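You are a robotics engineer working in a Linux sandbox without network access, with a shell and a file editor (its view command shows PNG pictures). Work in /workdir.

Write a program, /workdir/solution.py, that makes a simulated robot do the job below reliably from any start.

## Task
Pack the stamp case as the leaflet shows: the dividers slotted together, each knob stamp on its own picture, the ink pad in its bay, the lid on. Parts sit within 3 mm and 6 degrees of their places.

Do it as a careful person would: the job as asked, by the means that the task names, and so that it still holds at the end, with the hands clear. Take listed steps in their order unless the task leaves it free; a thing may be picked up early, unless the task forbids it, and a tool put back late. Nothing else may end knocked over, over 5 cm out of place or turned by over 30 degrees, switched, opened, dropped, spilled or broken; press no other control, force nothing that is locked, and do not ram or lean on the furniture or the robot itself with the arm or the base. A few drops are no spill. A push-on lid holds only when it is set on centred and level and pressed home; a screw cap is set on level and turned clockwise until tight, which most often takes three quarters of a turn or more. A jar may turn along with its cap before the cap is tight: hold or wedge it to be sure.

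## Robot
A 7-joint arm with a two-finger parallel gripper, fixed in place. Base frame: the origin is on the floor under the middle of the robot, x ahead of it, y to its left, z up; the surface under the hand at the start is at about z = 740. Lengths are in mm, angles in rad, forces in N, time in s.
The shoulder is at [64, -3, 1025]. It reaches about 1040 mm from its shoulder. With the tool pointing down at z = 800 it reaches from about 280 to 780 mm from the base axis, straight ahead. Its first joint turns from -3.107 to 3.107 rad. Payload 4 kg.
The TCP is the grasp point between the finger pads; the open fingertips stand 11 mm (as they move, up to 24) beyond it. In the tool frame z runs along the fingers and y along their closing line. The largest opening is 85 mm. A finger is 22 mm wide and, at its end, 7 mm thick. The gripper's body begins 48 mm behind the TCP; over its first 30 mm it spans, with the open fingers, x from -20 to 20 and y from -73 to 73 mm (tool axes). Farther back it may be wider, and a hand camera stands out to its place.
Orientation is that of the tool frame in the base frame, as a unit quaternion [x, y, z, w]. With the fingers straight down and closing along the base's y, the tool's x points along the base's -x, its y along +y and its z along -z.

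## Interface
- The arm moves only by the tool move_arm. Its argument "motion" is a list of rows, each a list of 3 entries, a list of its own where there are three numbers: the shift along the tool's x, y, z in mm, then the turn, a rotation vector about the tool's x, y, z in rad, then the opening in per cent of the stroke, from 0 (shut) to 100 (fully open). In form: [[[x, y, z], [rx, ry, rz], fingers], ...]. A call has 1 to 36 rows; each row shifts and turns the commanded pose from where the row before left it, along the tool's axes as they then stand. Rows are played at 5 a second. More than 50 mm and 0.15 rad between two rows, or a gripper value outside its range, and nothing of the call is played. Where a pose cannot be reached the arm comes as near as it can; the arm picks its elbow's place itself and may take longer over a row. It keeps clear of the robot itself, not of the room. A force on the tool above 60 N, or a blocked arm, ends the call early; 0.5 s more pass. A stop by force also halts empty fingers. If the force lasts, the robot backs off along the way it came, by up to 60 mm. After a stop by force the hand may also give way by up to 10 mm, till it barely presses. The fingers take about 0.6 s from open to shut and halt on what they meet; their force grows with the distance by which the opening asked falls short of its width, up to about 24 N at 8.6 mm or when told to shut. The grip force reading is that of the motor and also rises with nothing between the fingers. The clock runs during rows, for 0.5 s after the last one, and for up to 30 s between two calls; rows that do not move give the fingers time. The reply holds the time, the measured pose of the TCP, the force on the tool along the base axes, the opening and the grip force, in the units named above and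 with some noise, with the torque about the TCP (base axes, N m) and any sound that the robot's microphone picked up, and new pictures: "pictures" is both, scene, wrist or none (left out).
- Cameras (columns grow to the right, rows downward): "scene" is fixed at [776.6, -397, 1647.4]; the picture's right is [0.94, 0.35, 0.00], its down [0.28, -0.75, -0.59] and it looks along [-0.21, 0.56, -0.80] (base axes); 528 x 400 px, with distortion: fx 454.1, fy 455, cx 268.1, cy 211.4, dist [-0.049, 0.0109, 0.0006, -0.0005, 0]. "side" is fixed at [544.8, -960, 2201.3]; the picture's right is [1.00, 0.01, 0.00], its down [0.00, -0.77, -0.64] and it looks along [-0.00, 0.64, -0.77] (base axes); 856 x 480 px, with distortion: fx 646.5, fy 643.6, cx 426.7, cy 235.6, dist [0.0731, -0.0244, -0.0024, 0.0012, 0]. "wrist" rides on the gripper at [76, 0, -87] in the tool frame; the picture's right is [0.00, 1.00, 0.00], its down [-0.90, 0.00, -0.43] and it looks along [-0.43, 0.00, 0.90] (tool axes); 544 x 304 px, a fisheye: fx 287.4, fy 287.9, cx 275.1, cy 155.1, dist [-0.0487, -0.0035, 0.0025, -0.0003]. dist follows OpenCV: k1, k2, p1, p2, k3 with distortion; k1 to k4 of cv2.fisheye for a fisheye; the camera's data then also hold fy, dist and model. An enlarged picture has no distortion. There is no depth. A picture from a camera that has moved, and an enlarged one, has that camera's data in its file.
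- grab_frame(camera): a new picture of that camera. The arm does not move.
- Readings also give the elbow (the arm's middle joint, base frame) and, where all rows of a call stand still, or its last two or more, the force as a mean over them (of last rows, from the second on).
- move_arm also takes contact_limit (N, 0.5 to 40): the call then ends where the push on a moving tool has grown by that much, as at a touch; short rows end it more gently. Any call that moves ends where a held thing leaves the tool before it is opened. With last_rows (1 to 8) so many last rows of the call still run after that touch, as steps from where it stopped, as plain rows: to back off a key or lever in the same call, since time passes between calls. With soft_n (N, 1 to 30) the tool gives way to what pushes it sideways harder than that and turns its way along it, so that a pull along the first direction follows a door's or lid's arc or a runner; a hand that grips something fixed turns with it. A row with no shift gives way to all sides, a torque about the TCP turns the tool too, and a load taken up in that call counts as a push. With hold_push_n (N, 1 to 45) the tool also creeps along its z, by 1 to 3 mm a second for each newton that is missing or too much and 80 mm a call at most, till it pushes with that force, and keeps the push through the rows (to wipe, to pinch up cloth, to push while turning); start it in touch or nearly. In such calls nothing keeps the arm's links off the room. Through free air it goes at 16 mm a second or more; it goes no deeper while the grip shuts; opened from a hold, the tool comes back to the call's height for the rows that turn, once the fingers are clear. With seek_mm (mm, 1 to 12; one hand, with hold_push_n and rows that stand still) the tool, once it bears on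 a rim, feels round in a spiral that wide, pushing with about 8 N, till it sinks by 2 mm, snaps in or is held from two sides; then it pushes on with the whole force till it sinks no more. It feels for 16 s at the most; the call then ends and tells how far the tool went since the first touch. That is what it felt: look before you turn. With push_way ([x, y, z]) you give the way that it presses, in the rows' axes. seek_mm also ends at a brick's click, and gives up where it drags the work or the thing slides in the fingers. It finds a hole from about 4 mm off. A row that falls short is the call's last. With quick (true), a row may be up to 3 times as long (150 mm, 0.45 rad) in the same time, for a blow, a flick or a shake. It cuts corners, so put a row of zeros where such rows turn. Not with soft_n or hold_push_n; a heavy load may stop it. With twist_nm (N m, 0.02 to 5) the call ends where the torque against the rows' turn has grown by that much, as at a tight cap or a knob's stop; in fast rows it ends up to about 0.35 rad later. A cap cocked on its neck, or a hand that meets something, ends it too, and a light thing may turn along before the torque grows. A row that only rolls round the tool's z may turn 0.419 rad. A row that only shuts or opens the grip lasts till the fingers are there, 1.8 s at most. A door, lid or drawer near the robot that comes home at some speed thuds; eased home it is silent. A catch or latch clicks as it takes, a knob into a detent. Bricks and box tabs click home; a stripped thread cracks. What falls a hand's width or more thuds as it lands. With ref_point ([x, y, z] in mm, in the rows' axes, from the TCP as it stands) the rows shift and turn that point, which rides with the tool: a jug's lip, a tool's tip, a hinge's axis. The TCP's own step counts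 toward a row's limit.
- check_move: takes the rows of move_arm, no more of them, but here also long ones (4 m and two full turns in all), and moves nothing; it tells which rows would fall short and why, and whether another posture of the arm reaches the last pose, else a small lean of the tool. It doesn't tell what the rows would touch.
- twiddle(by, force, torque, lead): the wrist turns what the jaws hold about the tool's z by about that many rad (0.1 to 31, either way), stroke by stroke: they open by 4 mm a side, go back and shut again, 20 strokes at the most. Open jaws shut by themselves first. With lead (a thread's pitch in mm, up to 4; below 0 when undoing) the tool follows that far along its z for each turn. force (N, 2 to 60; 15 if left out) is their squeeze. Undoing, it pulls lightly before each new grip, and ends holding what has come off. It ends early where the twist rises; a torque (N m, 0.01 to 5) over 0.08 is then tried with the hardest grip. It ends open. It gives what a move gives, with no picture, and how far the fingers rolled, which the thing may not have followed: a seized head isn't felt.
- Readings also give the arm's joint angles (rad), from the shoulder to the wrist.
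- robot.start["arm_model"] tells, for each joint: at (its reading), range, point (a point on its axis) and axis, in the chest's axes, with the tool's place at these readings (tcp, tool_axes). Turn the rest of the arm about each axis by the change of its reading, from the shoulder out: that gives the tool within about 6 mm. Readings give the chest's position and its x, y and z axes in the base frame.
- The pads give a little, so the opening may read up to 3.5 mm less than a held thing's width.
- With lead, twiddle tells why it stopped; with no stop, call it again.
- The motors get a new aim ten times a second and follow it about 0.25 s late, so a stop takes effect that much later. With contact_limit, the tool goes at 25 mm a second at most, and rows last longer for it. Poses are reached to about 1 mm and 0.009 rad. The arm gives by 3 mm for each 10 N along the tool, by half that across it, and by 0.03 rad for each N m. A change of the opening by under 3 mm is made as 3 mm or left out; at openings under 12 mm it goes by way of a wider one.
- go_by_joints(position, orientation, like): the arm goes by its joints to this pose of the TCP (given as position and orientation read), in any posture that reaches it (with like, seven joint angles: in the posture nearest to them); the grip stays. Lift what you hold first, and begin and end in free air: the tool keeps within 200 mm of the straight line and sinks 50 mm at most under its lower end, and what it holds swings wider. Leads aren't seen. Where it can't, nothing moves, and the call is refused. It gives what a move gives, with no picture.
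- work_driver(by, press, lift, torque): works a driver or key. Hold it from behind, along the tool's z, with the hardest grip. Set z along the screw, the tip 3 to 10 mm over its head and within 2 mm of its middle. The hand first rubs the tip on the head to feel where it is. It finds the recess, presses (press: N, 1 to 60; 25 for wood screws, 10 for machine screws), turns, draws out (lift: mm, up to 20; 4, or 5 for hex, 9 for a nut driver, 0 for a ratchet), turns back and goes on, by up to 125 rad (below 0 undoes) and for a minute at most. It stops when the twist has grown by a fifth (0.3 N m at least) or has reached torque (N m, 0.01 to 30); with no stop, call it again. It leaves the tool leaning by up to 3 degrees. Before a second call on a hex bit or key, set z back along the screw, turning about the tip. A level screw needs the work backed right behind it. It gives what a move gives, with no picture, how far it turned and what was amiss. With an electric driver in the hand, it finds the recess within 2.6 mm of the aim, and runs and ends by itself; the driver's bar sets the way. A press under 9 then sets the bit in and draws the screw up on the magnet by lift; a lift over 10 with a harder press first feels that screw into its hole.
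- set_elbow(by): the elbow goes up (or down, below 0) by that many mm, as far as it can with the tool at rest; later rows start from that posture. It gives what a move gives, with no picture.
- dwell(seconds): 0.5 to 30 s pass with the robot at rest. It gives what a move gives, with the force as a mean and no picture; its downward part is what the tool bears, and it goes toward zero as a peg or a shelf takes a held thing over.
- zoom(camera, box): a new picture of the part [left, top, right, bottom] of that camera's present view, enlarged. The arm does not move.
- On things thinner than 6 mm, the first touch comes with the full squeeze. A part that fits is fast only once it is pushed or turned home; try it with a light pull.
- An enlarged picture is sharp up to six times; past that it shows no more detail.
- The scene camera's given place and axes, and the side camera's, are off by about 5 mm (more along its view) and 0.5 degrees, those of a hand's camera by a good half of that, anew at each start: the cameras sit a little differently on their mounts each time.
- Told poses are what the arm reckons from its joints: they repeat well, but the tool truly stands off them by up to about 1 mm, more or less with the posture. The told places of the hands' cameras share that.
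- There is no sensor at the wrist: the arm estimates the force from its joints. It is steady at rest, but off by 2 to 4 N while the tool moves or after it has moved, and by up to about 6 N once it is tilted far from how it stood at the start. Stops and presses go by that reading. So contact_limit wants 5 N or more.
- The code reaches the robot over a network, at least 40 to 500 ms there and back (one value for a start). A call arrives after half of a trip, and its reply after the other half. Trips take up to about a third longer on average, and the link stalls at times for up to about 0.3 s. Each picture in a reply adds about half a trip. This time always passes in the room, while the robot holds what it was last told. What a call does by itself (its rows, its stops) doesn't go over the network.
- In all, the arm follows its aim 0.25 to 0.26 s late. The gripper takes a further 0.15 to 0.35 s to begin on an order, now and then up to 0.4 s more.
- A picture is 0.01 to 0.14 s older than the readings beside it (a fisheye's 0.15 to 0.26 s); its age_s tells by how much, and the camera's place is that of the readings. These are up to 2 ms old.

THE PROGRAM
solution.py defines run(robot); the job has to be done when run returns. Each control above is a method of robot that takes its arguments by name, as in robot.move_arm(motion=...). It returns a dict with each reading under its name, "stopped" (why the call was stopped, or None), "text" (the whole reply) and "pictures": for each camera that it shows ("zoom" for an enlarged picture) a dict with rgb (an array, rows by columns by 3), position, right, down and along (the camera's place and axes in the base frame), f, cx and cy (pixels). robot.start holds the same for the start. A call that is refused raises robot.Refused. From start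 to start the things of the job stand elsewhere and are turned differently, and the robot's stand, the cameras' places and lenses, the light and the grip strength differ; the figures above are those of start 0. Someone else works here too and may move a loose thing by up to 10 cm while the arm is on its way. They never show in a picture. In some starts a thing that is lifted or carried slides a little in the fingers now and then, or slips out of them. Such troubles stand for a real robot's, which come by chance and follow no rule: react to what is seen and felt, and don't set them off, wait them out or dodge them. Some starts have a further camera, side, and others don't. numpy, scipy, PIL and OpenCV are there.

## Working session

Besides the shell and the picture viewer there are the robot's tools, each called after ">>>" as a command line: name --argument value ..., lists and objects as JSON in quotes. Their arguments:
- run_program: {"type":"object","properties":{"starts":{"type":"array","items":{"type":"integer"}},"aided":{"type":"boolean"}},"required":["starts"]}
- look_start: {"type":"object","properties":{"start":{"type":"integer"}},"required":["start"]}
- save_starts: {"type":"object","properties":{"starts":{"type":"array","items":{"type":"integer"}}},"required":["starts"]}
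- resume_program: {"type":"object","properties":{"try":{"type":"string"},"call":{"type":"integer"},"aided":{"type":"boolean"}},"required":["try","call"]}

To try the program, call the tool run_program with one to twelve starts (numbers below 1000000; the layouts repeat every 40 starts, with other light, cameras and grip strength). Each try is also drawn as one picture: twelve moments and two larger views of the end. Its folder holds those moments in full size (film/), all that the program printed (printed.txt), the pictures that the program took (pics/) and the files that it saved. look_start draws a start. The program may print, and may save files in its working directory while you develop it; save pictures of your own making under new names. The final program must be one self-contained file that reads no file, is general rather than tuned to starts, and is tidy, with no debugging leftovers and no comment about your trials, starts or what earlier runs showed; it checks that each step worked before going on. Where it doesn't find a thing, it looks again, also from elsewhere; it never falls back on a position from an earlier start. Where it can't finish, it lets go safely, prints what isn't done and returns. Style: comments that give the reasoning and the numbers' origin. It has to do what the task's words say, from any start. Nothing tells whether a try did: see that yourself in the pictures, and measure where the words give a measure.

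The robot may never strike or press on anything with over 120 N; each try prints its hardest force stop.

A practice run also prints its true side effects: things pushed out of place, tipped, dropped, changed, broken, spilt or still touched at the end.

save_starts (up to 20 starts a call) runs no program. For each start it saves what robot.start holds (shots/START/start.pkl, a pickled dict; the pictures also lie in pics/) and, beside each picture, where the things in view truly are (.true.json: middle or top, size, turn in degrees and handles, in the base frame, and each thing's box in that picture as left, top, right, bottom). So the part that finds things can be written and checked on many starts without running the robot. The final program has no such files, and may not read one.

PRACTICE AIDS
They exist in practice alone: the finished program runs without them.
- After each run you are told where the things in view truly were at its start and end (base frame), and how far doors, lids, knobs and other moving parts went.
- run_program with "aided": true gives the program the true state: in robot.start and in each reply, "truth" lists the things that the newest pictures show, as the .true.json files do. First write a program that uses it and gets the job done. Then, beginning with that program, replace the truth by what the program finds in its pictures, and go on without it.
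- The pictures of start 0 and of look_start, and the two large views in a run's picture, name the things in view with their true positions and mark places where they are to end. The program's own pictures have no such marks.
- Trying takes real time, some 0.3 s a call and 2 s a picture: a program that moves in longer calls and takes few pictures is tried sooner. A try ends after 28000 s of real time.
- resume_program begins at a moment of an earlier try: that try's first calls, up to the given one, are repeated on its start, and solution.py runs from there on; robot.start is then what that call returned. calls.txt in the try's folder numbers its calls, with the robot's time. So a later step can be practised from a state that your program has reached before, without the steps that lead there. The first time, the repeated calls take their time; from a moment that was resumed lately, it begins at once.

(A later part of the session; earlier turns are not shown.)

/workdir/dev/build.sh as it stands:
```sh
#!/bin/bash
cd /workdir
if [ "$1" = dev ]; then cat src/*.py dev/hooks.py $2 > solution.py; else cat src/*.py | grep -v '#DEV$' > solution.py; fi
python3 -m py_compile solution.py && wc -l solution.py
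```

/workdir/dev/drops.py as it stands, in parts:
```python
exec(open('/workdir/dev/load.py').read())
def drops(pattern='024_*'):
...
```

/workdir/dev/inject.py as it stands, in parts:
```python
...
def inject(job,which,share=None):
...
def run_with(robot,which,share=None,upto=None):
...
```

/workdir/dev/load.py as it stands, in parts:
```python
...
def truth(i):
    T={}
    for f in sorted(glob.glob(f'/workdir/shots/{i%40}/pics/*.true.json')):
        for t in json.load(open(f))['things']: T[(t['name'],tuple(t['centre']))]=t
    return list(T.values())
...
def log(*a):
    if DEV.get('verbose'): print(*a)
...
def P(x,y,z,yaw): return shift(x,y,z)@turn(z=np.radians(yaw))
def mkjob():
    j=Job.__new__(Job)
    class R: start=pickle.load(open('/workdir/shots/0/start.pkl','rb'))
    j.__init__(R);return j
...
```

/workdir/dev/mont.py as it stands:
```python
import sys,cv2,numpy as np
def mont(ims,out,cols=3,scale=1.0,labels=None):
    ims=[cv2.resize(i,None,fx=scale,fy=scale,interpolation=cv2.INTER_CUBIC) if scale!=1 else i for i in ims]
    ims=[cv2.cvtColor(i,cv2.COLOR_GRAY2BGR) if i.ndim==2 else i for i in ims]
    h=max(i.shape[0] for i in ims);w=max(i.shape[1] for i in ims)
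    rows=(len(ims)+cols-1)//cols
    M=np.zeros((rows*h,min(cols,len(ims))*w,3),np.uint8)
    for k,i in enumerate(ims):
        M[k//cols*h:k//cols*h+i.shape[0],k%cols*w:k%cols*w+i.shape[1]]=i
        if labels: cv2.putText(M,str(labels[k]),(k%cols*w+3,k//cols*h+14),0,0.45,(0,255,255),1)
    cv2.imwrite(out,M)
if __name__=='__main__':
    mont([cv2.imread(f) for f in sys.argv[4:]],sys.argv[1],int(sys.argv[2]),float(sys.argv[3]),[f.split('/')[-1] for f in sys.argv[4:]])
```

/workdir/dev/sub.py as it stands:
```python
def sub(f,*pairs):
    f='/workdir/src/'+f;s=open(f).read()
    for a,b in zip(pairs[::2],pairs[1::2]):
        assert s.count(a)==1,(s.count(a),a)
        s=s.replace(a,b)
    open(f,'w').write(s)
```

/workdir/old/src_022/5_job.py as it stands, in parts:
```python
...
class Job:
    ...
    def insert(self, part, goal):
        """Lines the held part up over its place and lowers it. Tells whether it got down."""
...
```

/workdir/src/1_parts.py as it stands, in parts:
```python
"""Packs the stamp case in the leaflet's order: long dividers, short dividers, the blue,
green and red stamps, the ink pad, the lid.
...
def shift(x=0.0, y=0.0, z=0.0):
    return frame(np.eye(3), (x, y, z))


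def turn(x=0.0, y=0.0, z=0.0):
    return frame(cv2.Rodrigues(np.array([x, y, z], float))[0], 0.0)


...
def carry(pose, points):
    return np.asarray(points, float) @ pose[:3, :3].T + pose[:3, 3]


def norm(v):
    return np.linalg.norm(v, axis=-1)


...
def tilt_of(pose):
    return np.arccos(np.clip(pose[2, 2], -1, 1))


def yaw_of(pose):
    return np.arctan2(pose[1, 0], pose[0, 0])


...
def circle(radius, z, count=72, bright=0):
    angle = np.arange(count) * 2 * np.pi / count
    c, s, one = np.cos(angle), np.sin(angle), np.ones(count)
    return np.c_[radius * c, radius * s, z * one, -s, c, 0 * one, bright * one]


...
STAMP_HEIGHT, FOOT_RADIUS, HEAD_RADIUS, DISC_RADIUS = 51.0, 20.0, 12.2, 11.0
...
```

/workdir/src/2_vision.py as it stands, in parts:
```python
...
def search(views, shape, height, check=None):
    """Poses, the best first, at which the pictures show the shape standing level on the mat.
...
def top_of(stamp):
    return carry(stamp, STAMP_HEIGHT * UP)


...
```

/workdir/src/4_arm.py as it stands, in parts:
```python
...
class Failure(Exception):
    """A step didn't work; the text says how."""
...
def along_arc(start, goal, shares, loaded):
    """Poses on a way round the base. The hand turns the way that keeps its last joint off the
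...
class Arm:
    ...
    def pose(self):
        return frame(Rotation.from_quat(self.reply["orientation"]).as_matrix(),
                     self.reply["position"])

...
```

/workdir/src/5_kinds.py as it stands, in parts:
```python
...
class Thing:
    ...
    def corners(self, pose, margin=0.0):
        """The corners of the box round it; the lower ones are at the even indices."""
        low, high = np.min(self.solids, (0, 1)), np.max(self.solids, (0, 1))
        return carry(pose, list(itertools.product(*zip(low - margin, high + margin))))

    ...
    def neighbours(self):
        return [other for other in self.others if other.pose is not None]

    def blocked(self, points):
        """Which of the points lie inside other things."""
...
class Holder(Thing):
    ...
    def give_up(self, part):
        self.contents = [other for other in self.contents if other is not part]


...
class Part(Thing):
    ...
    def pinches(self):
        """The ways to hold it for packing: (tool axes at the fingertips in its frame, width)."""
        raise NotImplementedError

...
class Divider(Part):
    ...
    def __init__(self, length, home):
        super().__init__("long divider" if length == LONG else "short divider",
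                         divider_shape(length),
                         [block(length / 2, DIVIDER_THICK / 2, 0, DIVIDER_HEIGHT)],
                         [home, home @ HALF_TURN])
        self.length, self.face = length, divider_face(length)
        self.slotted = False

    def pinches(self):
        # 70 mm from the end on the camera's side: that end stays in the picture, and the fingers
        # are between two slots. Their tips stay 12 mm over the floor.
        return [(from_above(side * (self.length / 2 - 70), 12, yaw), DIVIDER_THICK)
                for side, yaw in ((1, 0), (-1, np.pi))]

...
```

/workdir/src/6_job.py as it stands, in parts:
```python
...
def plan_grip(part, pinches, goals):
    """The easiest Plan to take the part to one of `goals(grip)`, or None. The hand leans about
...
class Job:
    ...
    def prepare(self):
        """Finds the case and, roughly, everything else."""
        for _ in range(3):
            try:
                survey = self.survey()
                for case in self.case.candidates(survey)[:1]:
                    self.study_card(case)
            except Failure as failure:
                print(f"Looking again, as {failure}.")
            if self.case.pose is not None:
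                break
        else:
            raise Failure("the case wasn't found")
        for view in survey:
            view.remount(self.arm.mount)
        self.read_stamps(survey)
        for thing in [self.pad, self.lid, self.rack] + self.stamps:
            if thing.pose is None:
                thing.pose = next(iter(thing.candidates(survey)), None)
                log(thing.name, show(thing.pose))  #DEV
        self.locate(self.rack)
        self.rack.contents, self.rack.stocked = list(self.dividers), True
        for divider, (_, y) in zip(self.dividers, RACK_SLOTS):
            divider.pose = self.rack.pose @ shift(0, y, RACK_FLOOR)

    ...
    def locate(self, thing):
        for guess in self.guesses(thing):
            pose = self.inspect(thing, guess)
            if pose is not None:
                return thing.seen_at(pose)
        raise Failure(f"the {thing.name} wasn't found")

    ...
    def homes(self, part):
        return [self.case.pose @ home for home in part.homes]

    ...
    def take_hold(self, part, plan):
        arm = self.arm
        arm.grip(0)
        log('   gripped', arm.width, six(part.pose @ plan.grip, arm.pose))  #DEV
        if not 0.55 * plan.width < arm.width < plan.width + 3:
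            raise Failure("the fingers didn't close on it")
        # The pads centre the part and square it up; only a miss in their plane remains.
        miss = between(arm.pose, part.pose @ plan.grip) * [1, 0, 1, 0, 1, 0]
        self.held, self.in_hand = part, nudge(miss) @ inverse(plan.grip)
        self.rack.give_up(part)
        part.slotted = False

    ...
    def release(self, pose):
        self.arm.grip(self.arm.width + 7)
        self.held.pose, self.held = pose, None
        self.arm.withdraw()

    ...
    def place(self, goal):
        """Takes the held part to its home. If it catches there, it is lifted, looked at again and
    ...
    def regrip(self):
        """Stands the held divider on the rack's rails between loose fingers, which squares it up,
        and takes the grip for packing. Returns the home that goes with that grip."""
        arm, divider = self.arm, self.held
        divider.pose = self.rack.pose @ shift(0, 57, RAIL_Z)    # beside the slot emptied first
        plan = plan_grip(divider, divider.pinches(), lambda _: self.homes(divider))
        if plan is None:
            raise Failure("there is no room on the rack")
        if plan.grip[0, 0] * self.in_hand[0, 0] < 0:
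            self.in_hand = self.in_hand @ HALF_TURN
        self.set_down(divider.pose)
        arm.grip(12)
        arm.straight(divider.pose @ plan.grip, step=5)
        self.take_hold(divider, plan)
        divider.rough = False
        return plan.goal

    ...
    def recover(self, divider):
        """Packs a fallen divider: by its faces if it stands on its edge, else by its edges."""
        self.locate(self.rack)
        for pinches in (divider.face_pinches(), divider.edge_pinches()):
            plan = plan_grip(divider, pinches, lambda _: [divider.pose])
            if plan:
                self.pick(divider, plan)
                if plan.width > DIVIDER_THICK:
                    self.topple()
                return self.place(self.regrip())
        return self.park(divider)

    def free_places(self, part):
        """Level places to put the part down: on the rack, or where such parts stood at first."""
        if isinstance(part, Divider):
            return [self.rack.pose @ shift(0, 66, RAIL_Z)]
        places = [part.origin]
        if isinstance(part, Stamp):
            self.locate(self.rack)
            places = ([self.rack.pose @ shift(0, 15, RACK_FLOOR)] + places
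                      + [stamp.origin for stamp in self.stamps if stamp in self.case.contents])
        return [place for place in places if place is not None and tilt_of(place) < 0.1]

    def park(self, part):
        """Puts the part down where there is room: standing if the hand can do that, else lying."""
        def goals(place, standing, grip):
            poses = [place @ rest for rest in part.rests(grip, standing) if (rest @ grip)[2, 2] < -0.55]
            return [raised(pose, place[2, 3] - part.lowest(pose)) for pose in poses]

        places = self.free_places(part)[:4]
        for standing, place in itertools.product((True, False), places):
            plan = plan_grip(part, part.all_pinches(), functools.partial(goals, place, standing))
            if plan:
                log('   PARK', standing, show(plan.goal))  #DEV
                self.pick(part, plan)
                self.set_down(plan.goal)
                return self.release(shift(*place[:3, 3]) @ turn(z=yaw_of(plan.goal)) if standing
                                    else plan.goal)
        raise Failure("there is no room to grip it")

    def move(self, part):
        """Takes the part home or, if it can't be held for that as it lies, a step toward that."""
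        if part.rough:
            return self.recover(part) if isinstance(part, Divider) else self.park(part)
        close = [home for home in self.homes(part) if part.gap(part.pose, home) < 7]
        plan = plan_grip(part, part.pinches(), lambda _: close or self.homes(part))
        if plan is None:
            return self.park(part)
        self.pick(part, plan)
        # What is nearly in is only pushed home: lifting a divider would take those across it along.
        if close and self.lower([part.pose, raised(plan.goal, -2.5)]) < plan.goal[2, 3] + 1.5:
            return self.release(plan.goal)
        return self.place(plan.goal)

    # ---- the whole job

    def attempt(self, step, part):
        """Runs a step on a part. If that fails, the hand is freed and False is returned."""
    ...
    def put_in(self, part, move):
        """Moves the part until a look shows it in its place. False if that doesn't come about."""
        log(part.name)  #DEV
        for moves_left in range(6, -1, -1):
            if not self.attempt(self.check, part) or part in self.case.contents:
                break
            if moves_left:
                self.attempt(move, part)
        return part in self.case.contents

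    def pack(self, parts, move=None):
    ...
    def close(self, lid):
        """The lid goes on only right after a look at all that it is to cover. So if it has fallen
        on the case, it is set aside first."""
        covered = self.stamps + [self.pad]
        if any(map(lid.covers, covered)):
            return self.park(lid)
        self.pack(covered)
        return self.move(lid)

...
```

```bash
cd /workdir && cat > dev/plantest.py <<'E'
exec(open('/workdir/dev/load.py').read())
import re
def lean(t): return round(180-np.degrees(tilt_of(t)))
seen={}
for f in sorted(glob.glob('/workdir/runs/*/log.txt')):
    i=int(re.search(r'start(\d+)',f)[1])%40
    for l in open(f):
        m=re.search(r'(?:v\d+ |refit )(lid|ink pad) (?:[\d.]+ )?\[([-\d.]+) ([-\d.]+) ([-\d.]+) \| yaw ([-\d.]+)',l)
        if m and (i,m[1]) not in seen: seen[i,m[1]]=P(float(m[2]),float(m[3]),747,float(m[5]))
for i in range(40):
    j=mkjob();T=truth(i);by={}
    for t in T: by.setdefault(t['name'],[]).append(P(*t['centre'][:2],t['foot_top_z'][0],t['yaw']))
    j.case.pose=by['stamp case'][0]
    for d,p in zip(j.dividers,by['long divider']+by['short divider']): d.pose=p
    for s in j.stamps:
        p=by.get(s.name.replace(' stamp',' knob stamp'));s.pose=p and p[0]
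    j.pad.pose=seen.get((i,'ink pad'));j.lid.pose=seen.get((i,'lid'))
    out=[];t0=time.time()
    for p in j.parts:
        if p.pose is None: out.append('.');p.pose=j.homes(p)[0] if p is not j.lid else None;continue
        pl=plan_grip(p,p.pinches(),lambda _:j.homes(p))
        out.append('NONE:'+p.name if pl is None else str(lean(p.pose@pl.grip))+('w' if pl.width>60 else ''))
        p.pose=j.homes(p)[0]
    print(i,*out,'%.1fs'%(time.time()-t0))
E
python3 dev/plantest.py
```

```text
0 0 0 0 0 0 0 0 0 0 0 0 0 0 0 0 . . . . 1.4s
1 0 0 0 0 0 0 0 0 0 0 0 0 0 0 0 . . . . 1.4s
2 0 0 0 0 0 0 0 0 0 0 4 0 0 0 0 . . . . 1.4s
3 0 0 0 0 0 0 0 0 0 0 0 0 0 0 0 . . . . 1.4s
4 0 0 0 0 0 0 0 0 4 8 0 0 0 0 0 . . . . 1.4s
5 0 0 0 0 0 0 0 0 4 0 0 0 4 8 0 . . . . 1.4s
6 0 0 0 0 0 0 0 0 12 0 0 0 4 0 0 . . 0 32 1.6s
7 0 0 0 0 0 0 0 0 0 0 0 0 0 NONE:note stamp 0 . . 0 24 1.8s
8 0 0 0 0 0 4 0 0 4 0 0 0 12 0 0 . . 0 0 1.5s
9 0 0 0 0 0 0 0 0 0 0 0 0 0 0 0 . . 0 28 1.5s
10 0 0 0 0 0 4 0 0 0 8 0 0 4 20 0 . . 0 32 1.6s
11 0 0 0 0 0 0 0 0 0 0 0 0 0 4 0 . . 0 40 1.5s
12 0 0 0 0 0 12 0 0 0 4 0 0 4 4 4 . . 0 32 1.6s
13 0 0 0 0 0 0 0 0 0 0 0 0 0 4 0 . . 0 28 1.6s
14 0 0 0 0 0 0 0 0 4 0 0 0 4 0 0 . . 0 28w 1.6s
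15 0 0 0 0 0 12 0 0 0 0 0 0 0 0 0 . . 0 24w 1.5s
16 0 4 0 0 0 4 4 8 8 8 0 16 0 0 0 . . 4 44w 1.9s
17 0 0 0 0 0 0 0 0 0 0 0 0 0 0 0 . . 0 12 1.5s
18 0 0 0 0 0 0 0 0 0 0 0 0 0 0 0 . . 0 28w 1.5s
19 0 0 0 0 0 0 0 0 0 0 0 0 0 0 0 . . 4 36 1.5s
20 0 0 0 0 0 0 0 0 0 0 0 0 0 0 0 . . 0 28 1.5s
21 0 0 0 0 0 0 0 0 0 0 0 0 0 0 0 . . . . 1.4s
22 0 0 0 0 0 0 0 0 0 0 0 0 0 4 0 . . . . 1.4s
23 0 0 0 0 0 0 0 0 0 0 0 0 0 0 0 . . . . 1.4s
24 0 0 0 0 0 0 0 0 4 0 0 0 0 0 0 . . . . 1.4s
25 0 0 0 0 0 0 0 0 4 0 0 0 0 12 0 . . . . 1.4s
26 0 0 0 0 0 0 0 0 0 0 0 0 0 0 0 . . . . 1.4s
27 0 0 0 0 0 8 0 0 0 4 0 0 0 0 0 . . . . 1.4s
28 0 0 0 0 0 0 0 0 0 8 0 0 0 0 0 . . . . 1.4s
29 0 0 0 0 0 0 0 0 0 0 0 0 0 4 0 . . . . 1.4s
30 0 0 0 0 0 0 0 4 0 0 0 0 0 8 0 . . . . 1.4s
31 0 0 0 0 0 8 0 0 0 0 0 0 0 0 0 . . . . 1.4s
32 0 0 0 0 0 0 0 0 0 0 0 0 0 0 0 . . . . 1.4s
33 0 0 0 0 0 0 0 0 0 0 0 0 0 0 0 . . . . 1.4s
34 0 0 0 0 0 0 0 0 0 0 0 0 0 0 4 . . . . 1.4s
35 0 0 0 0 0 0 0 0 0 0 0 0 0 0 0 . . . . 1.4s
36 0 0 0 0 0 0 0 0 0 0 0 0 0 0 0 . . . . 1.4s
37 0 0 0 0 0 4 4 12 8 0 12 0 4 4 0 . . 4 28w 1.7s
38 0 0 0 0 0 0 0 0 0 0 0 0 0 0 0 . . . . 1.4s
39 0 0 0 0 0 0 0 0 0 0 0 0 0 4 0 . . . . 1.4s
```

```bash
cd /workdir && python3 - <<'E'
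import sys;sys.path.insert(0,'dev')
from sub import sub
sub('6_job.py','''        return [place for place in places if place is not None and tilt_of(place) < 0.1]

    def park(self, part):
        """Puts the part down where there is room: standing if the hand can do that, else lying."""
''','''        return [place for place in places if place is not None and tilt_of(place) < 0.1
                and not part.blocked(carry(place, circle(FOOT_RADIUS - 3, 10)[:, :3])).any()]

    def park(self, part):
        """Puts the part down where there is room: standing if the hand can do that, else lying.
        False if it can't be gripped."""
''','''                return self.release(shift(*place[:3, 3]) @ turn(z=yaw_of(plan.goal)) if standing
                                    else plan.goal)
        raise Failure("there is no room to grip it")
''','''                self.release(shift(*place[:3, 3]) @ turn(z=yaw_of(plan.goal)) if standing
                             else plan.goal)
                return True
        return False

    def set_aside(self, part):
        """Parks the part or, if there is no room for the fingers, the stamp that is nearest to it."""
        def distance(stamp):
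            return norm(top_of(stamp.pose) - part.corners(part.pose).mean(0))

        if self.park(part):
            return
        for stamp in sorted(set(self.stamps) & set(part.neighbours()), key=distance):
            if distance(stamp) < 90:
                self.locate(stamp)
                if self.park(stamp):
                    return
        raise Failure("there is no room to grip it")
''','''        return self.park(divider)
''','''        return self.set_aside(divider)
''','''isinstance(part, Divider) else self.park(part)''','''isinstance(part, Divider) else self.set_aside(part)''',
'''        if plan is None:
            return self.park(part)''','''        if plan is None:
            return self.set_aside(part)''','''            return self.park(lid)''','''            return self.set_aside(lid)''',
'''        self.rack.give_up(part)
        part.slotted''','''        for holder in (self.rack, self.case):
            holder.give_up(part)
        part.slotted''',
'''        """Moves the part until a look shows it in its place. False if that doesn't come about."""
''','''        """Moves the part until a look shows it in its place, six times at the most."""
''','''                self.attempt(move, part)
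        return part in self.case.contents
''','''                self.attempt(move, part)
''','''        for _ in range(3):
            parts = [part for part in parts if not self.put_in(part, move or self.move)]
        if parts:
            raise GiveUp
''','''        left = parts
        for _ in range(3):
            for part in left:
                self.put_in(part, move or self.move)
            left = [part for part in parts if part not in self.case.contents]
        if left:
            raise GiveUp
''')
E
cat dev/inject.py > /tmp/x.py; cat >> /tmp/x.py <<'E'
def _run(robot): run_with(robot,set(range(5)),None,lambda j:[j.dividers[:2],j.dividers[2:]])
E
dev/build.sh dev /tmp/x.py
```

```text
2168 solution.py
```

>>> run_program --starts '[21,22]'

```text
start 21: the program ran to its end; ended at 1344 s after 610 calls; force stops 0; side effects: none; picture: runs/027_start21/film.png
truly, at the start (base frame, mm): stamp case middle [605.0, 272.0, 762.0], turned -45.0 degrees; long divider middle [727.0, -16.0, 764.0], turned -45.0 degrees; long divider middle [750.0, 8.0, 764.0], turned -45.0 degrees; short divider middle [657.0, -86.0, 764.0], turned -45.0 degrees; short divider middle [680.0, -62.0, 764.0], turned -45.0 degrees; short divider middle [704.0, -39.0, 764.0], turned -45.0 degrees; sun knob stamp middle [194.0, 392.0, 772.0], turned 48.0 degrees; cloud knob stamp middle [475.0, 553.0, 772.0], turned 102.0 degrees; raindrop knob stamp middle [233.0, 441.0, 772.0], turned 156.0 degrees; lightning knob stamp middle [534.0, 459.0, 772.0], turned 32.0 degrees; clover knob stamp middle [407.0, 433.0, 772.0], turned -166.0 degrees; apple knob stamp middle [401.0, 333.0, 772.0], turned -131.0 degrees; spruce knob stamp middle [404.0, 600.0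, 772.0], turned 167.0 degrees; blossom knob stamp middle [380.0, 511.0, 772.0], turned -51.0 degrees; note knob stamp middle [342.0, 265.0, 772.0], turned -1.0 degrees; diamond knob stamp middle [303.0, 367.0, 772.0], turned -106.0 degrees
truly, at the end (base frame, mm): stamp case middle [605.0, 273.0, 762.0], turned -45.0 degrees; long divider middle [569.0, 276.0, 765.0], turned -45.0 degrees; long divider middle [602.0, 309.0, 765.0], turned -45.0 degrees; short divider middle [618.0, 260.0, 765.0], turned -135.0 degrees; short divider middle [585.0, 292.0, 765.0], turned -135.0 degrees; short divider middle [761.0, 18.0, 757.0], turned 135.0 degrees; sun knob stamp middle [194.0, 392.0, 772.0], turned 48.0 degrees; cloud knob stamp middle [475.0, 553.0, 772.0], turned 102.0 degrees; raindrop knob stamp middle [233.0, 441.0, 772.0], turned 156.0 degrees; lightning knob stamp middle [534.0, 459.0, 772.0], turned 32.0 degrees; clover knob stamp middle [407.0, 433.0, 772.0], turned -166.0 degrees; apple knob stamp middle [401.0, 333.0, 772.0], turned -131.0 degrees; spruce knob stamp middle [404.0, 600.0, 772.0], turned 167.0 degrees; blossom knob stamp middle [380.0, 511.0, 772.0], turned -51.0 degrees; note knob stamp middle [394.0, 253.0, 764.0], turned 129.0 degrees; diamond knob stamp middle [303.0, 367.0, 772.0], turned -106.0 degrees
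Trouble with the long divider: it slipped out of the fingers.
Trouble with the long divider: it slipped out of the fingers.
Trouble with the short divider: it slipped out of the fingers.
Trouble with the short divider: the arm didn't reach the place.
Trouble putting the short divider back: the arm didn't reach the place.
Trouble with the short divider: there is no room to grip it.
Trouble with the short divider: there is no room to grip it.
Trouble with the short divider: it slipped out of the fingers.
Trouble with the short divider: it slipped out of the fingers.
Trouble with the short divider: there is no room to grip it.
Trouble with the short divider: there is no room to grip it.
Trouble with the short divider: there is no room to grip it.
Trouble with the short divider: there is no room to grip it.
Trouble with the short divider: there is no room to grip it.
Trouble with the short divider: there is no room to grip it.
Trouble with the short divider: there is no room to grip it.
Trouble with the short divider: there is no room to grip it.
Trouble with the short divider: there is no room to grip it.
Trouble with the short divider: there is no room to grip it.
Trouble with the short divider: there is no room to grip it.
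Trouble with the short divider: there is no room to grip it.
GiveUp
missing ['short divider']

start 22: the program ran to its end; ended at 1376 s after 624 calls; force stops 0; side effects: none; picture: runs/027_start22/film.png
truly, at the start (base frame, mm): stamp case middle [574.0, 304.0, 762.0], turned -45.0 degrees; long divider middle [697.0, 17.0, 764.0], turned -45.0 degrees; long divider middle [720.0, 40.0, 764.0], turned -45.0 degrees; short divider middle [627.0, -53.0, 764.0], turned -45.0 degrees; short divider middle [650.0, -30.0, 764.0], turned -45.0 degrees; short divider middle [673.0, -7.0, 764.0], turned -45.0 degrees; sun knob stamp middle [282.0, 620.0, 773.0], turned 37.0 degrees; cloud knob stamp middle [323.0, 333.0, 772.0], turned 28.0 degrees; raindrop knob stamp middle [241.0, 404.0, 772.0], turned -22.0 degrees; lightning knob stamp middle [492.0, 509.0, 772.0], turned 124.0 degrees; clover knob stamp middle [436.0, 576.0, 772.0], turned 9.0 degrees; apple knob stamp middle [388.0, 366.0, 772.0], turned 88.0 degrees; spruce knob stamp middle [400.0, 275.0, 772.0], turned -21.0 degrees; blossom knob stamp middle [410.0, 504.0, 772.0], turned 42.0 degrees; note knob stamp middle [352.0, 665.0, 772.0], turned 101.0 degrees; diamond knob stamp middle [297.0, 490.0, 772.0], turned -39.0 degrees
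truly, at the end (base frame, mm): stamp case middle [575.0, 306.0, 762.0], turned -45.0 degrees; long divider middle [540.0, 309.0, 765.0], turned -45.0 degrees; long divider middle [572.0, 341.0, 765.0], turned -45.0 degrees; short divider middle [589.0, 293.0, 765.0], turned -135.0 degrees; short divider middle [556.0, 325.0, 765.0], turned -135.0 degrees; short divider middle [524.0, 358.0, 765.0], turned -135.0 degrees; sun knob stamp middle [283.0, 620.0, 772.0], turned 37.0 degrees; cloud knob stamp middle [323.0, 333.0, 772.0], turned 28.0 degrees; raindrop knob stamp middle [241.0, 404.0, 772.0], turned -22.0 degrees; lightning knob stamp middle [492.0, 509.0, 772.0], turned 124.0 degrees; clover knob stamp middle [436.0, 576.0, 772.0], turned 9.0 degrees; apple knob stamp middle [389.0, 366.0, 772.0], turned 88.0 degrees; spruce knob stamp middle [400.0, 275.0, 772.0], turned -21.0 degrees; blossom knob stamp middle [410.0, 504.0, 772.0], turned 42.0 degrees; note knob stamp middle [352.0, 665.0, 772.0], turned 101.0 degrees; diamond knob stamp middle [297.0, 490.0, 772.0], turned -39.0 degrees
Trouble with the long divider: it slipped out of the fingers.
Trouble with the long divider: it slipped out of the fingers.
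Trouble with the long divider: it slipped out of the fingers.
Trouble with the short divider: it slipped out of the fingers.
Trouble with the short divider: it slipped out of the fingers.
Trouble with the short divider: it slipped out of the fingers.
Trouble with the short divider: there is no room to grip it.
Trouble with the short divider: there is no room to grip it.
Trouble with the short divider: there is no room to grip it.
Trouble with the short divider: there is no room to grip it.
Trouble with the short divider: there is no room to grip it.
Trouble with the short divider: it slipped out of the fingers.
Trouble with the short divider: it slipped out of the fingers.
Trouble with the short divider: it slipped out of the fingers.
missing []
```

```bash
cd /workdir && grep -v 'settle\|refit case\|refit rack\|disc ' runs/027_start21/log.txt | cut -c1-170 | head -150
```

```text
c46 v21 cal [-0.7 2.1 1.6 | -1 4 -1] [604.4 273.4 748.4 | yaw -45.2 tilt 0.1] 0.29 96
c46 v21 spotted 12
c70 v33 ink pad [552.1 127.2 748.1 | yaw 130.6 tilt 0.0]
c70 v33 lid [907.3 106.2 748.5 | yaw 38.7 tilt 0.0]
c70 v33 rack [703.7 -37.4 748.2 | yaw -45.2 tilt 0.0]
c74 v35 long divider
c82 v39       ends -0.2 16.73
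c82 v39       refit 0.87 [750.6 8.8 752.6 | yaw -45.2 tilt 0.0] [-0.1 -0.0 -0.3 | 0 1 -0] free 0.88 [-0.0 0.0 -0.0 | 1 1 0]
c82 v39    grip [-23.0 -0.0 34.0 | yaw 180.0 tilt 180.0] 2.5 16.5 [(0, 2.3), (0, 1.8)] 232
c85 v40       ends -0.2 10.97
c85 v40       refit 0.91 [749.9 8.2 752.5 | yaw -45.2 tilt 0.1] [-0.0 -0.9 -0.1 | -0 0 -1] free 0.93 [-0.1 -0.0 0.0 | -0 3 -0]
c89 v40    gripped 2.4 [0.5 -0.0 0.4 | 0 4 -0]
c92 v40 INJECT long divider 5 [692.8 157.5 859.9 | yaw 134.8 tilt 179.7]
c92 v40 FAIL long divider it slipped out of the fingers
c98 v42       ends -10.0 0.24
c98 v42       refit 0.18 [752.7 11.4 752.3 | yaw -45.5 tilt 0.1] [-0.3 4.3 -0.2 | 0 -0 -4] free 0.17 [0.1 -0.0 -0.2 | 1 -8 1]
c98 v42    SEARCH long divider
c112 v48       rough 0.84 [724.4 98.0 767.0 | yaw -45.4 tilt 8.4] [1.7 -0.7 1.2 | 8 -63 15]
c116 v50    grip [-2.4 -0.0 35.0 | yaw 180.0 tilt 172.0] 2.5 16.5 [(3, 2.2), (3, 2.2)] 1508
c121 v50    gripped 2.4 [0.5 -0.2 -0.4 | -0 6 3]
c121 v50    grip [-23.0 -0.0 34.0 | yaw 180.0 tilt 180.0] 2.5 16.5 [(0, 2.3), (0, 1.8)] 232
c126 v50    down [0.2 0.5 5.0 | 6 -5 -2] [-0.6 -0.1  6.1]
c129 v50    gripped 2.4 [0.1 -0.0 -1.2 | -0 4 2]
c134 v52       ends 1.8 6.91
c134 v52       refit 0.84 [609.6 300.4 826.2 | yaw -45.4 tilt 0.1] [1.7 -0.3 0.1 | 1 0 -2] free 1.0 [-0.1 0.1 0.6 | 4 2 0]
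c134 v52    in hand long divider 2.4 [1.7 -0.3 0.1 | 1 0 -2]
c142 v52    down [-0.3 -0.1 2.1 | 3 1 2] [-0.8 -0.9  4.7]
c149 v54       refit 0.94 [601.4 309.4 753.7 | yaw -45.1 tilt 0.1] [-1.0 0.7 0.0 | 0 2 2] free 0.94 [-0.0 0.0 0.0 | 1 1 0]
c150 v55    OFF long divider [-0.6 0.4 -0.2 | 0 2 2]
c150 v55 long divider
c159 v59       ends -0.0 15.52
c159 v59       refit 0.87 [727.0 -14.3 752.8 | yaw -45.2 tilt 0.0] [-0.3 -0.1 0.1 | 0 1 -1] free 0.87 [-0.0 0.0 0.0 | 1 1 0]
c159 v59    grip [-23.0 -0.0 34.0 | yaw 180.0 tilt 180.0] 2.5 16.5 [(0, 2.4), (0, 1.8)] 232
c162 v60       ends -0.0 11.33
c162 v60       refit 0.96 [726.4 -14.8 752.8 | yaw -45.2 tilt 0.1] [-0.1 -0.8 -0.0 | 0 1 -1] free 0.98 [-0.2 0.0 0.1 | 1 7 0]
c166 v60    gripped 2.4 [-0.1 0.4 -0.4 | 1 1 -3]
c169 v60 INJECT long divider 10 [596.4 244.2 862.0 | yaw 135.0 tilt 179.8]
c169 v60 FAIL long divider it slipped out of the fingers
c175 v62       ends -1.8 0.29
c175 v62       refit 0.11 [723.6 -17.1 752.7 | yaw -46.1 tilt 0.1] [-0.4 -3.6 -0.2 | 0 0 -15] free 0.13 [0.1 0.0 -0.4 | 3 2 -1]
c175 v62    SEARCH long divider
c189 v68       rough 0.85 [630.5 205.2 777.3 | yaw -45.3 tilt 1.2] [-0.0 -0.2 -0.6 | -18 -11 -1]
c190 v69    OFF long divider [93.4 -7.0 23.2 | -6 21 -2]
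c194 v71    grip [-0.0 -0.0 34.0 | yaw 180.0 tilt 180.0] 2.5 16.5 [(1, 2.0), (1, 2.0)] 1456
c199 v71    gripped 2.4 [0.4 0.5 0.5 | 4 -1 4]
c199 v71    grip [-23.0 -0.0 34.0 | yaw 180.0 tilt 180.0] 2.5 16.5 [(0, 2.3), (0, 1.8)] 232
c213 v71    down [0.3 0.0 1.6 | 2 2 2] [0.6 0.2 2.8]
c216 v71    gripped 2.4 [1.0 -0.7 -0.8 | -2 1 6]
c220 v73       ends 0.4 6.56
c220 v73       refit 0.93 [576.7 269.3 827.0 | yaw -45.7 tilt 0.0] [0.4 -0.4 0.3 | 1 0 -2] free 0.98 [-0.0 0.1 -0.1 | 4 3 0]
c220 v73    in hand long divider 2.4 [0.4 -0.4 0.3 | 1 0 -2]
c229 v73    down [0.6 -0.0 2.6 | -4 0 -2] [-0.4 -0.6  3.9]
c236 v75       refit 0.93 [569.6 276.8 753.2 | yaw -45.2 tilt 0.1] [0.0 1.3 -0.9 | 0 2 -1] free 0.93 [-0.0 0.0 0.0 | 0 1 0]
c237 v76    OFF long divider [0.4 0.5 -0.7 | 0 2 1]
c237 v76 short divider
c246 v80       ends 0.4 25.83
c246 v80       refit 0.88 [704.3 -38.1 752.9 | yaw -45.2 tilt 0.0] [0.4 0.1 -0.1 | 0 1 -0] free 0.89 [-0.0 0.0 -0.0 | 0 1 -0]
c246 v80    grip [-0.0 -0.0 34.0 | yaw 180.0 tilt 180.0] 2.5 16.5 [(0, 2.4), (0, 0.2)] 232
c249 v81       ends -0.6 13.54
c249 v81       refit 0.91 [703.3 -38.5 752.9 | yaw -45.2 tilt 0.0] [-0.4 -1.0 -0.0 | 0 -0 -1] free 0.98 [0.1 0.1 -1.6 | 2 -10 -0]
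c253 v81    gripped 2.4 [-0.5 0.2 0.1 | 2 -6 -3]
c256 v81 INJECT short divider 11 [606.2 243.1 855.4 | yaw 67.2 tilt 179.4]
c256 v81 FAIL short divider it slipped out of the fingers
c261 v83       ends -10.4 0.97
c261 v83       refit 0.08 [701.0 -40.9 753.0 | yaw -45.2 tilt 0.0] [0.1 -3.3 0.1 | -0 0 -0] free 0.12 [-0.2 -0.3 1.2 | -2 -5 -2]
c261 v83    SEARCH short divider
c274 v89       rough 0.81 [632.1 193.8 781.8 | yaw 79.3 tilt 91.2] [-0.3 -2.2 -0.0 | -68 -0 3]
c278 v91    grip [-0.0 -17.9 13.0 | yaw 180.0 tilt 90.0] 26.0 40.0 [(1, -2.1), (1, -2.1)] 348
c282 v91    gripped 25.8 [0.3 -0.8 -0.4 | 5 6 -2]
c286 v91    ARC MISS [53.7 -1.1 -18.3 | 285 2751 -1270] [0.757, 1.143, 0.36, 0.183, 0.014, 2.066, -0.754] [147.06   1.77  -2.19]
c288 v91 FAIL short divider the arm didn't reach the place
c290 v91    ARC MISS [-283.9 68.1 -285.0 | 2066 -178 -2234] [0.625, 0.744, 0.417, 1.51, 1.141, -1.295, -1.087] [128.46   1.06  -2.13]
c293 v91    SOUND heard: thud
c294 v91    ARC MISS [77.3 357.9 -59.9 | -941 57 -1034] [0.258, 0.935, 0.239, 0.881, 2.375, -0.555, -0.339] [159.96   1.19   1.01]
c298 v93       rough 0.27 [619.4 187.8 774.0 | yaw 78.5 tilt 41.2] [-8.2 7.5 11.5 | 2309 -46 -41]
c298 v93    SEARCH short divider
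c311 v99       rough 0.86 [554.7 418.8 767.0 | yaw 26.7 tilt 128.8] [0.2 1.3 -0.7 | 102 -3 -0]
c312 v100    OFF short divider [66.8 64.5 13.6 | -2224 357 -165]
c316 v102    grip [63.0 -0.0 -8.0 | yaw 0.0 tilt 0.0] 2.5 9.5 [(51, 0.4), (31, -0.1)] 5512
c316 v102    PARK False [751.0 8.8 784.0 | yaw -45.2 tilt 149.0]
c320 v102    gripped 2.4 [0.3 0.2 0.8 | -4 -1 1]
c329 v102    down [-0.6 0.7 0.6 | -1 -1 3] [ 0.8 -1.3  0. ]
c335 v104       rough 0.79 [754.5 11.6 771.6 | yaw -45.2 tilt 144.9] [0.5 2.5 12.9 | 71 -8 6]
c339 v106    grip [-0.0 -0.0 -8.0 | yaw 0.0 tilt 0.0] 2.5 16.5 [(35, 0.1), (31, -0.0)] 5824
c339 v106    PARK False [750.9 8.8 783.8 | yaw -45.2 tilt 149.0]
c344 v106    gripped 2.4 [0.1 0.0 -0.1 | -1 4 -1]
c351 v106    down [-0.3 0.9 -0.1 | -4 2 -2] [ 0.2 -0.2  1.2]
c358 v108       rough 0.8 [753.4 11.7 770.5 | yaw -45.3 tilt 130.6] [-0.3 3.6 13.4 | 321 20 -13]
c362 v110 FAIL short divider there is no room to grip it
c366 v112       rough 0.81 [753.7 11.4 767.9 | yaw -45.3 tilt 129.4] [0.3 1.9 1.7 | 20 -17 19]
c371 v114 FAIL short divider there is no room to grip it
c375 v116       rough 0.81 [753.9 11.4 767.7 | yaw -45.1 tilt 129.0] [0.2 0.1 0.3 | 8 -9 6]
c375 v116 short divider
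c383 v120       ends 0.2 24.76
c383 v120       refit 0.86 [681.0 -61.6 752.8 | yaw -45.2 tilt 0.0] [0.5 -0.1 0.4 | 0 1 -0] free 0.89 [-0.1 0.0 0.0 | 1 1 -0]
c383 v120    grip [-0.0 -0.0 34.0 | yaw 180.0 tilt 180.0] 2.5 16.5 [(0, 2.5), (0, 0.3)] 232
c386 v121       ends -1.0 12.97
c386 v121       refit 0.88 [680.0 -61.7 752.8 | yaw -45.2 tilt 0.0] [-0.7 -0.7 -0.0 | 0 -0 -1] free 0.96 [0.0 -0.0 -1.6 | -2 -10 0]
c390 v121    gripped 2.4 [-0.2 0.5 -0.6 | -5 2 -1]
c393 v121 INJECT short divider 0 [679.9 -41.4 857.9 | yaw 130.1 tilt 179.7]
c393 v121 FAIL short divider it slipped out of the fingers
c399 v123       ends 0.8 23.12
c399 v123       refit 0.83 [681.5 -61.7 753.2 | yaw -45.2 tilt 0.1] [1.1 1.0 0.4 | -0 0 1] free 0.85 [-0.0 -0.0 0.0 | -0 0 -0]
c399 v123    grip [-0.0 -0.0 34.0 | yaw 180.0 tilt 180.0] 2.5 16.5 [(0, 2.5), (0, 0.3)] 232
c402 v124       ends -1.0 12.65
c402 v124       refit 0.91 [680.6 -61.7 753.2 | yaw -45.2 tilt 0.1] [-0.7 -0.7 0.0 | 0 -0 -0] free 0.97 [0.0 -0.1 -1.7 | -3 -9 -0]
c406 v124    gripped 2.4 [-0.1 0.2 0.1 | 2 -2 -5]
c410 v126       ends -0.0 7.06
c410 v126       refit 0.95 [578.4 286.8 823.2 | yaw -135.4 tilt 0.0] [-0.2 -0.5 0.0 | 0 -0 -0] free 1.0 [0.1 -0.0 1.0 | 1 -23 -0]
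c410 v126    in hand short divider 2.4 [-0.0 -0.5 1.0 | 1 -23 -1]
c419 v126    down [-0.3 -0.0 4.1 | -3 -0 2] [-0.6  1.1  6.9]
c425 v128       refit 0.91 [585.3 293.4 753.0 | yaw -135.2 tilt 0.1] [-0.2 -0.2 -0.5 | 0 1 1] free 0.92 [-0.1 0.0 -0.0 | 0 2 0]
c426 v129    OFF short divider [0.4 -0.2 -0.7 | 0 1 2]
c426 v129 short divider
c434 v133       ends 0.6 22.07
c434 v133       refit 0.87 [657.5 -84.5 752.6 | yaw -45.1 tilt 0.0] [0.1 0.1 -0.2 | 0 1 -0] free 0.87 [0.0 0.0 -0.0 | 1 0 -0]
c434 v133    grip [-0.0 -0.0 34.0 | yaw 180.0 tilt 180.0] 2.5 16.5 [(0, 2.5), (0, 0.3)] 232
c437 v134       ends -0.0 12.23
c437 v134       refit 0.88 [657.0 -84.8 752.5 | yaw -45.1 tilt 0.0] [-0.2 -0.7 -0.1 | 0 0 -0] free 0.92 [0.5 -0.0 -1.5 | -1 -14 0]
c440 v134    gripped 2.4 [-0.1 0.3 0.3 | 0 -0 5]
c443 v134 INJECT short divider 3 [664.4 -7.0 858.0 | yaw 114.4 tilt 179.5]
c443 v134 FAIL short divider it slipped out of the fingers
c448 v136       ends -11.2 0.46
c448 v136       refit 0.19 [655.4 -86.8 750.7 | yaw -45.0 tilt 0.7] [-0.2 -2.5 -0.3 | 0 0 2] free 0.23 [-0.1 -0.2 -0.7 | 1 14 -5]
c448 v136    SEARCH short divider
c461 v142       rough 0.8 [662.9 -34.8 755.7 | yaw -59.4 tilt 5.5] [-0.6 -1.3 1.0 | -29 8 1]
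c465 v144    grip [-1.2 -0.0 34.6 | yaw 180.0 tilt 176.0] 2.5 16.5 [(2, 2.2), (2, 2.2)] 1456
c469 v144    gripped 2.4 [-0.1 0.0 -0.0 | -1 -5 -2]
c469 v144    grip [-0.0 -0.0 34.0 | yaw 180.0 tilt 180.0] 2.5 16.5 [(0, 2.3), (0, 0.3)] 232
c486 v144    down [-0.3 -0.2 -0.3 | -5 -1 0] [0.4 0.  0.6]
c489 v144    gripped 2.4 [0.9 -0.2 -0.9 | -3 -1 1]
c493 v146       ends -0.2 7.03
c493 v146       refit 0.97 [610.5 254.5 822.9 | yaw -135.4 tilt 0.1] [-0.3 -0.2 -0.0 | 0 -0 1] free 0.99 [0.1 0.0 0.9 | 2 -28 0]
c493 v146    in hand short divider 2.4 [-0.2 -0.2 0.9 | 3 -28 1]
c497 v146    down [-1.2 -0.1 3.8 | 5 0 -1] [1.5 1.7 4.8]
c503 v148       refit 0.91 [617.5 260.9 752.8 | yaw -135.3 tilt 0.1] [0.1 -0.6 -0.6 | -0 1 -1] free 0.92 [-0.0 -0.0 -0.0 | -0 1 -0]
c504 v149    OFF short divider [1.1 -0.8 -1.1 | -0 1 -0]
c504 v149 short divider
c508 v151       rough 0.82 [754.5 11.7 767.3 | yaw -45.1 tilt 129.0] [0.2 -0.2 0.7 | -1 -4 5]
c512 v153 FAIL short divider there is no room to grip it
c516 v155       rough 0.82 [754.5 11.4 767.2 | yaw -45.2 tilt 128.2] [0.2 0.3 -0.1 | 14 -0 2]
c521 v157 FAIL short divider there is no room to grip it
c525 v159       rough 0.81 [754.3 11.5 766.7 | yaw -45.3 tilt 128.4] [-0.2 0.4 0.3 | -4 2 1]
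c529 v161 FAIL short divider there is no room to grip it
c533 v163       rough 0.81 [754.5 11.2 766.8 | yaw -45.1 tilt 128.2] [0.3 -0.0 -0.2 | 4 -3 -2]
c537 v165 FAIL short divider there is no room to grip it
c541 v167       rough 0.82 [754.4 11.5 767.8 | yaw -45.1 tilt 129.3] [-0.3 -0.9 -0.5 | -20 1 -2]
c545 v169 FAIL short divider there is no room to grip it
c549 v171       rough 0.81 [754.4 11.4 767.0 | yaw -45.0 tilt 128.4] [0.1 0.7 0.5 | 15 -5 3]
c553 v173 FAIL short divider there is no room to grip it
```

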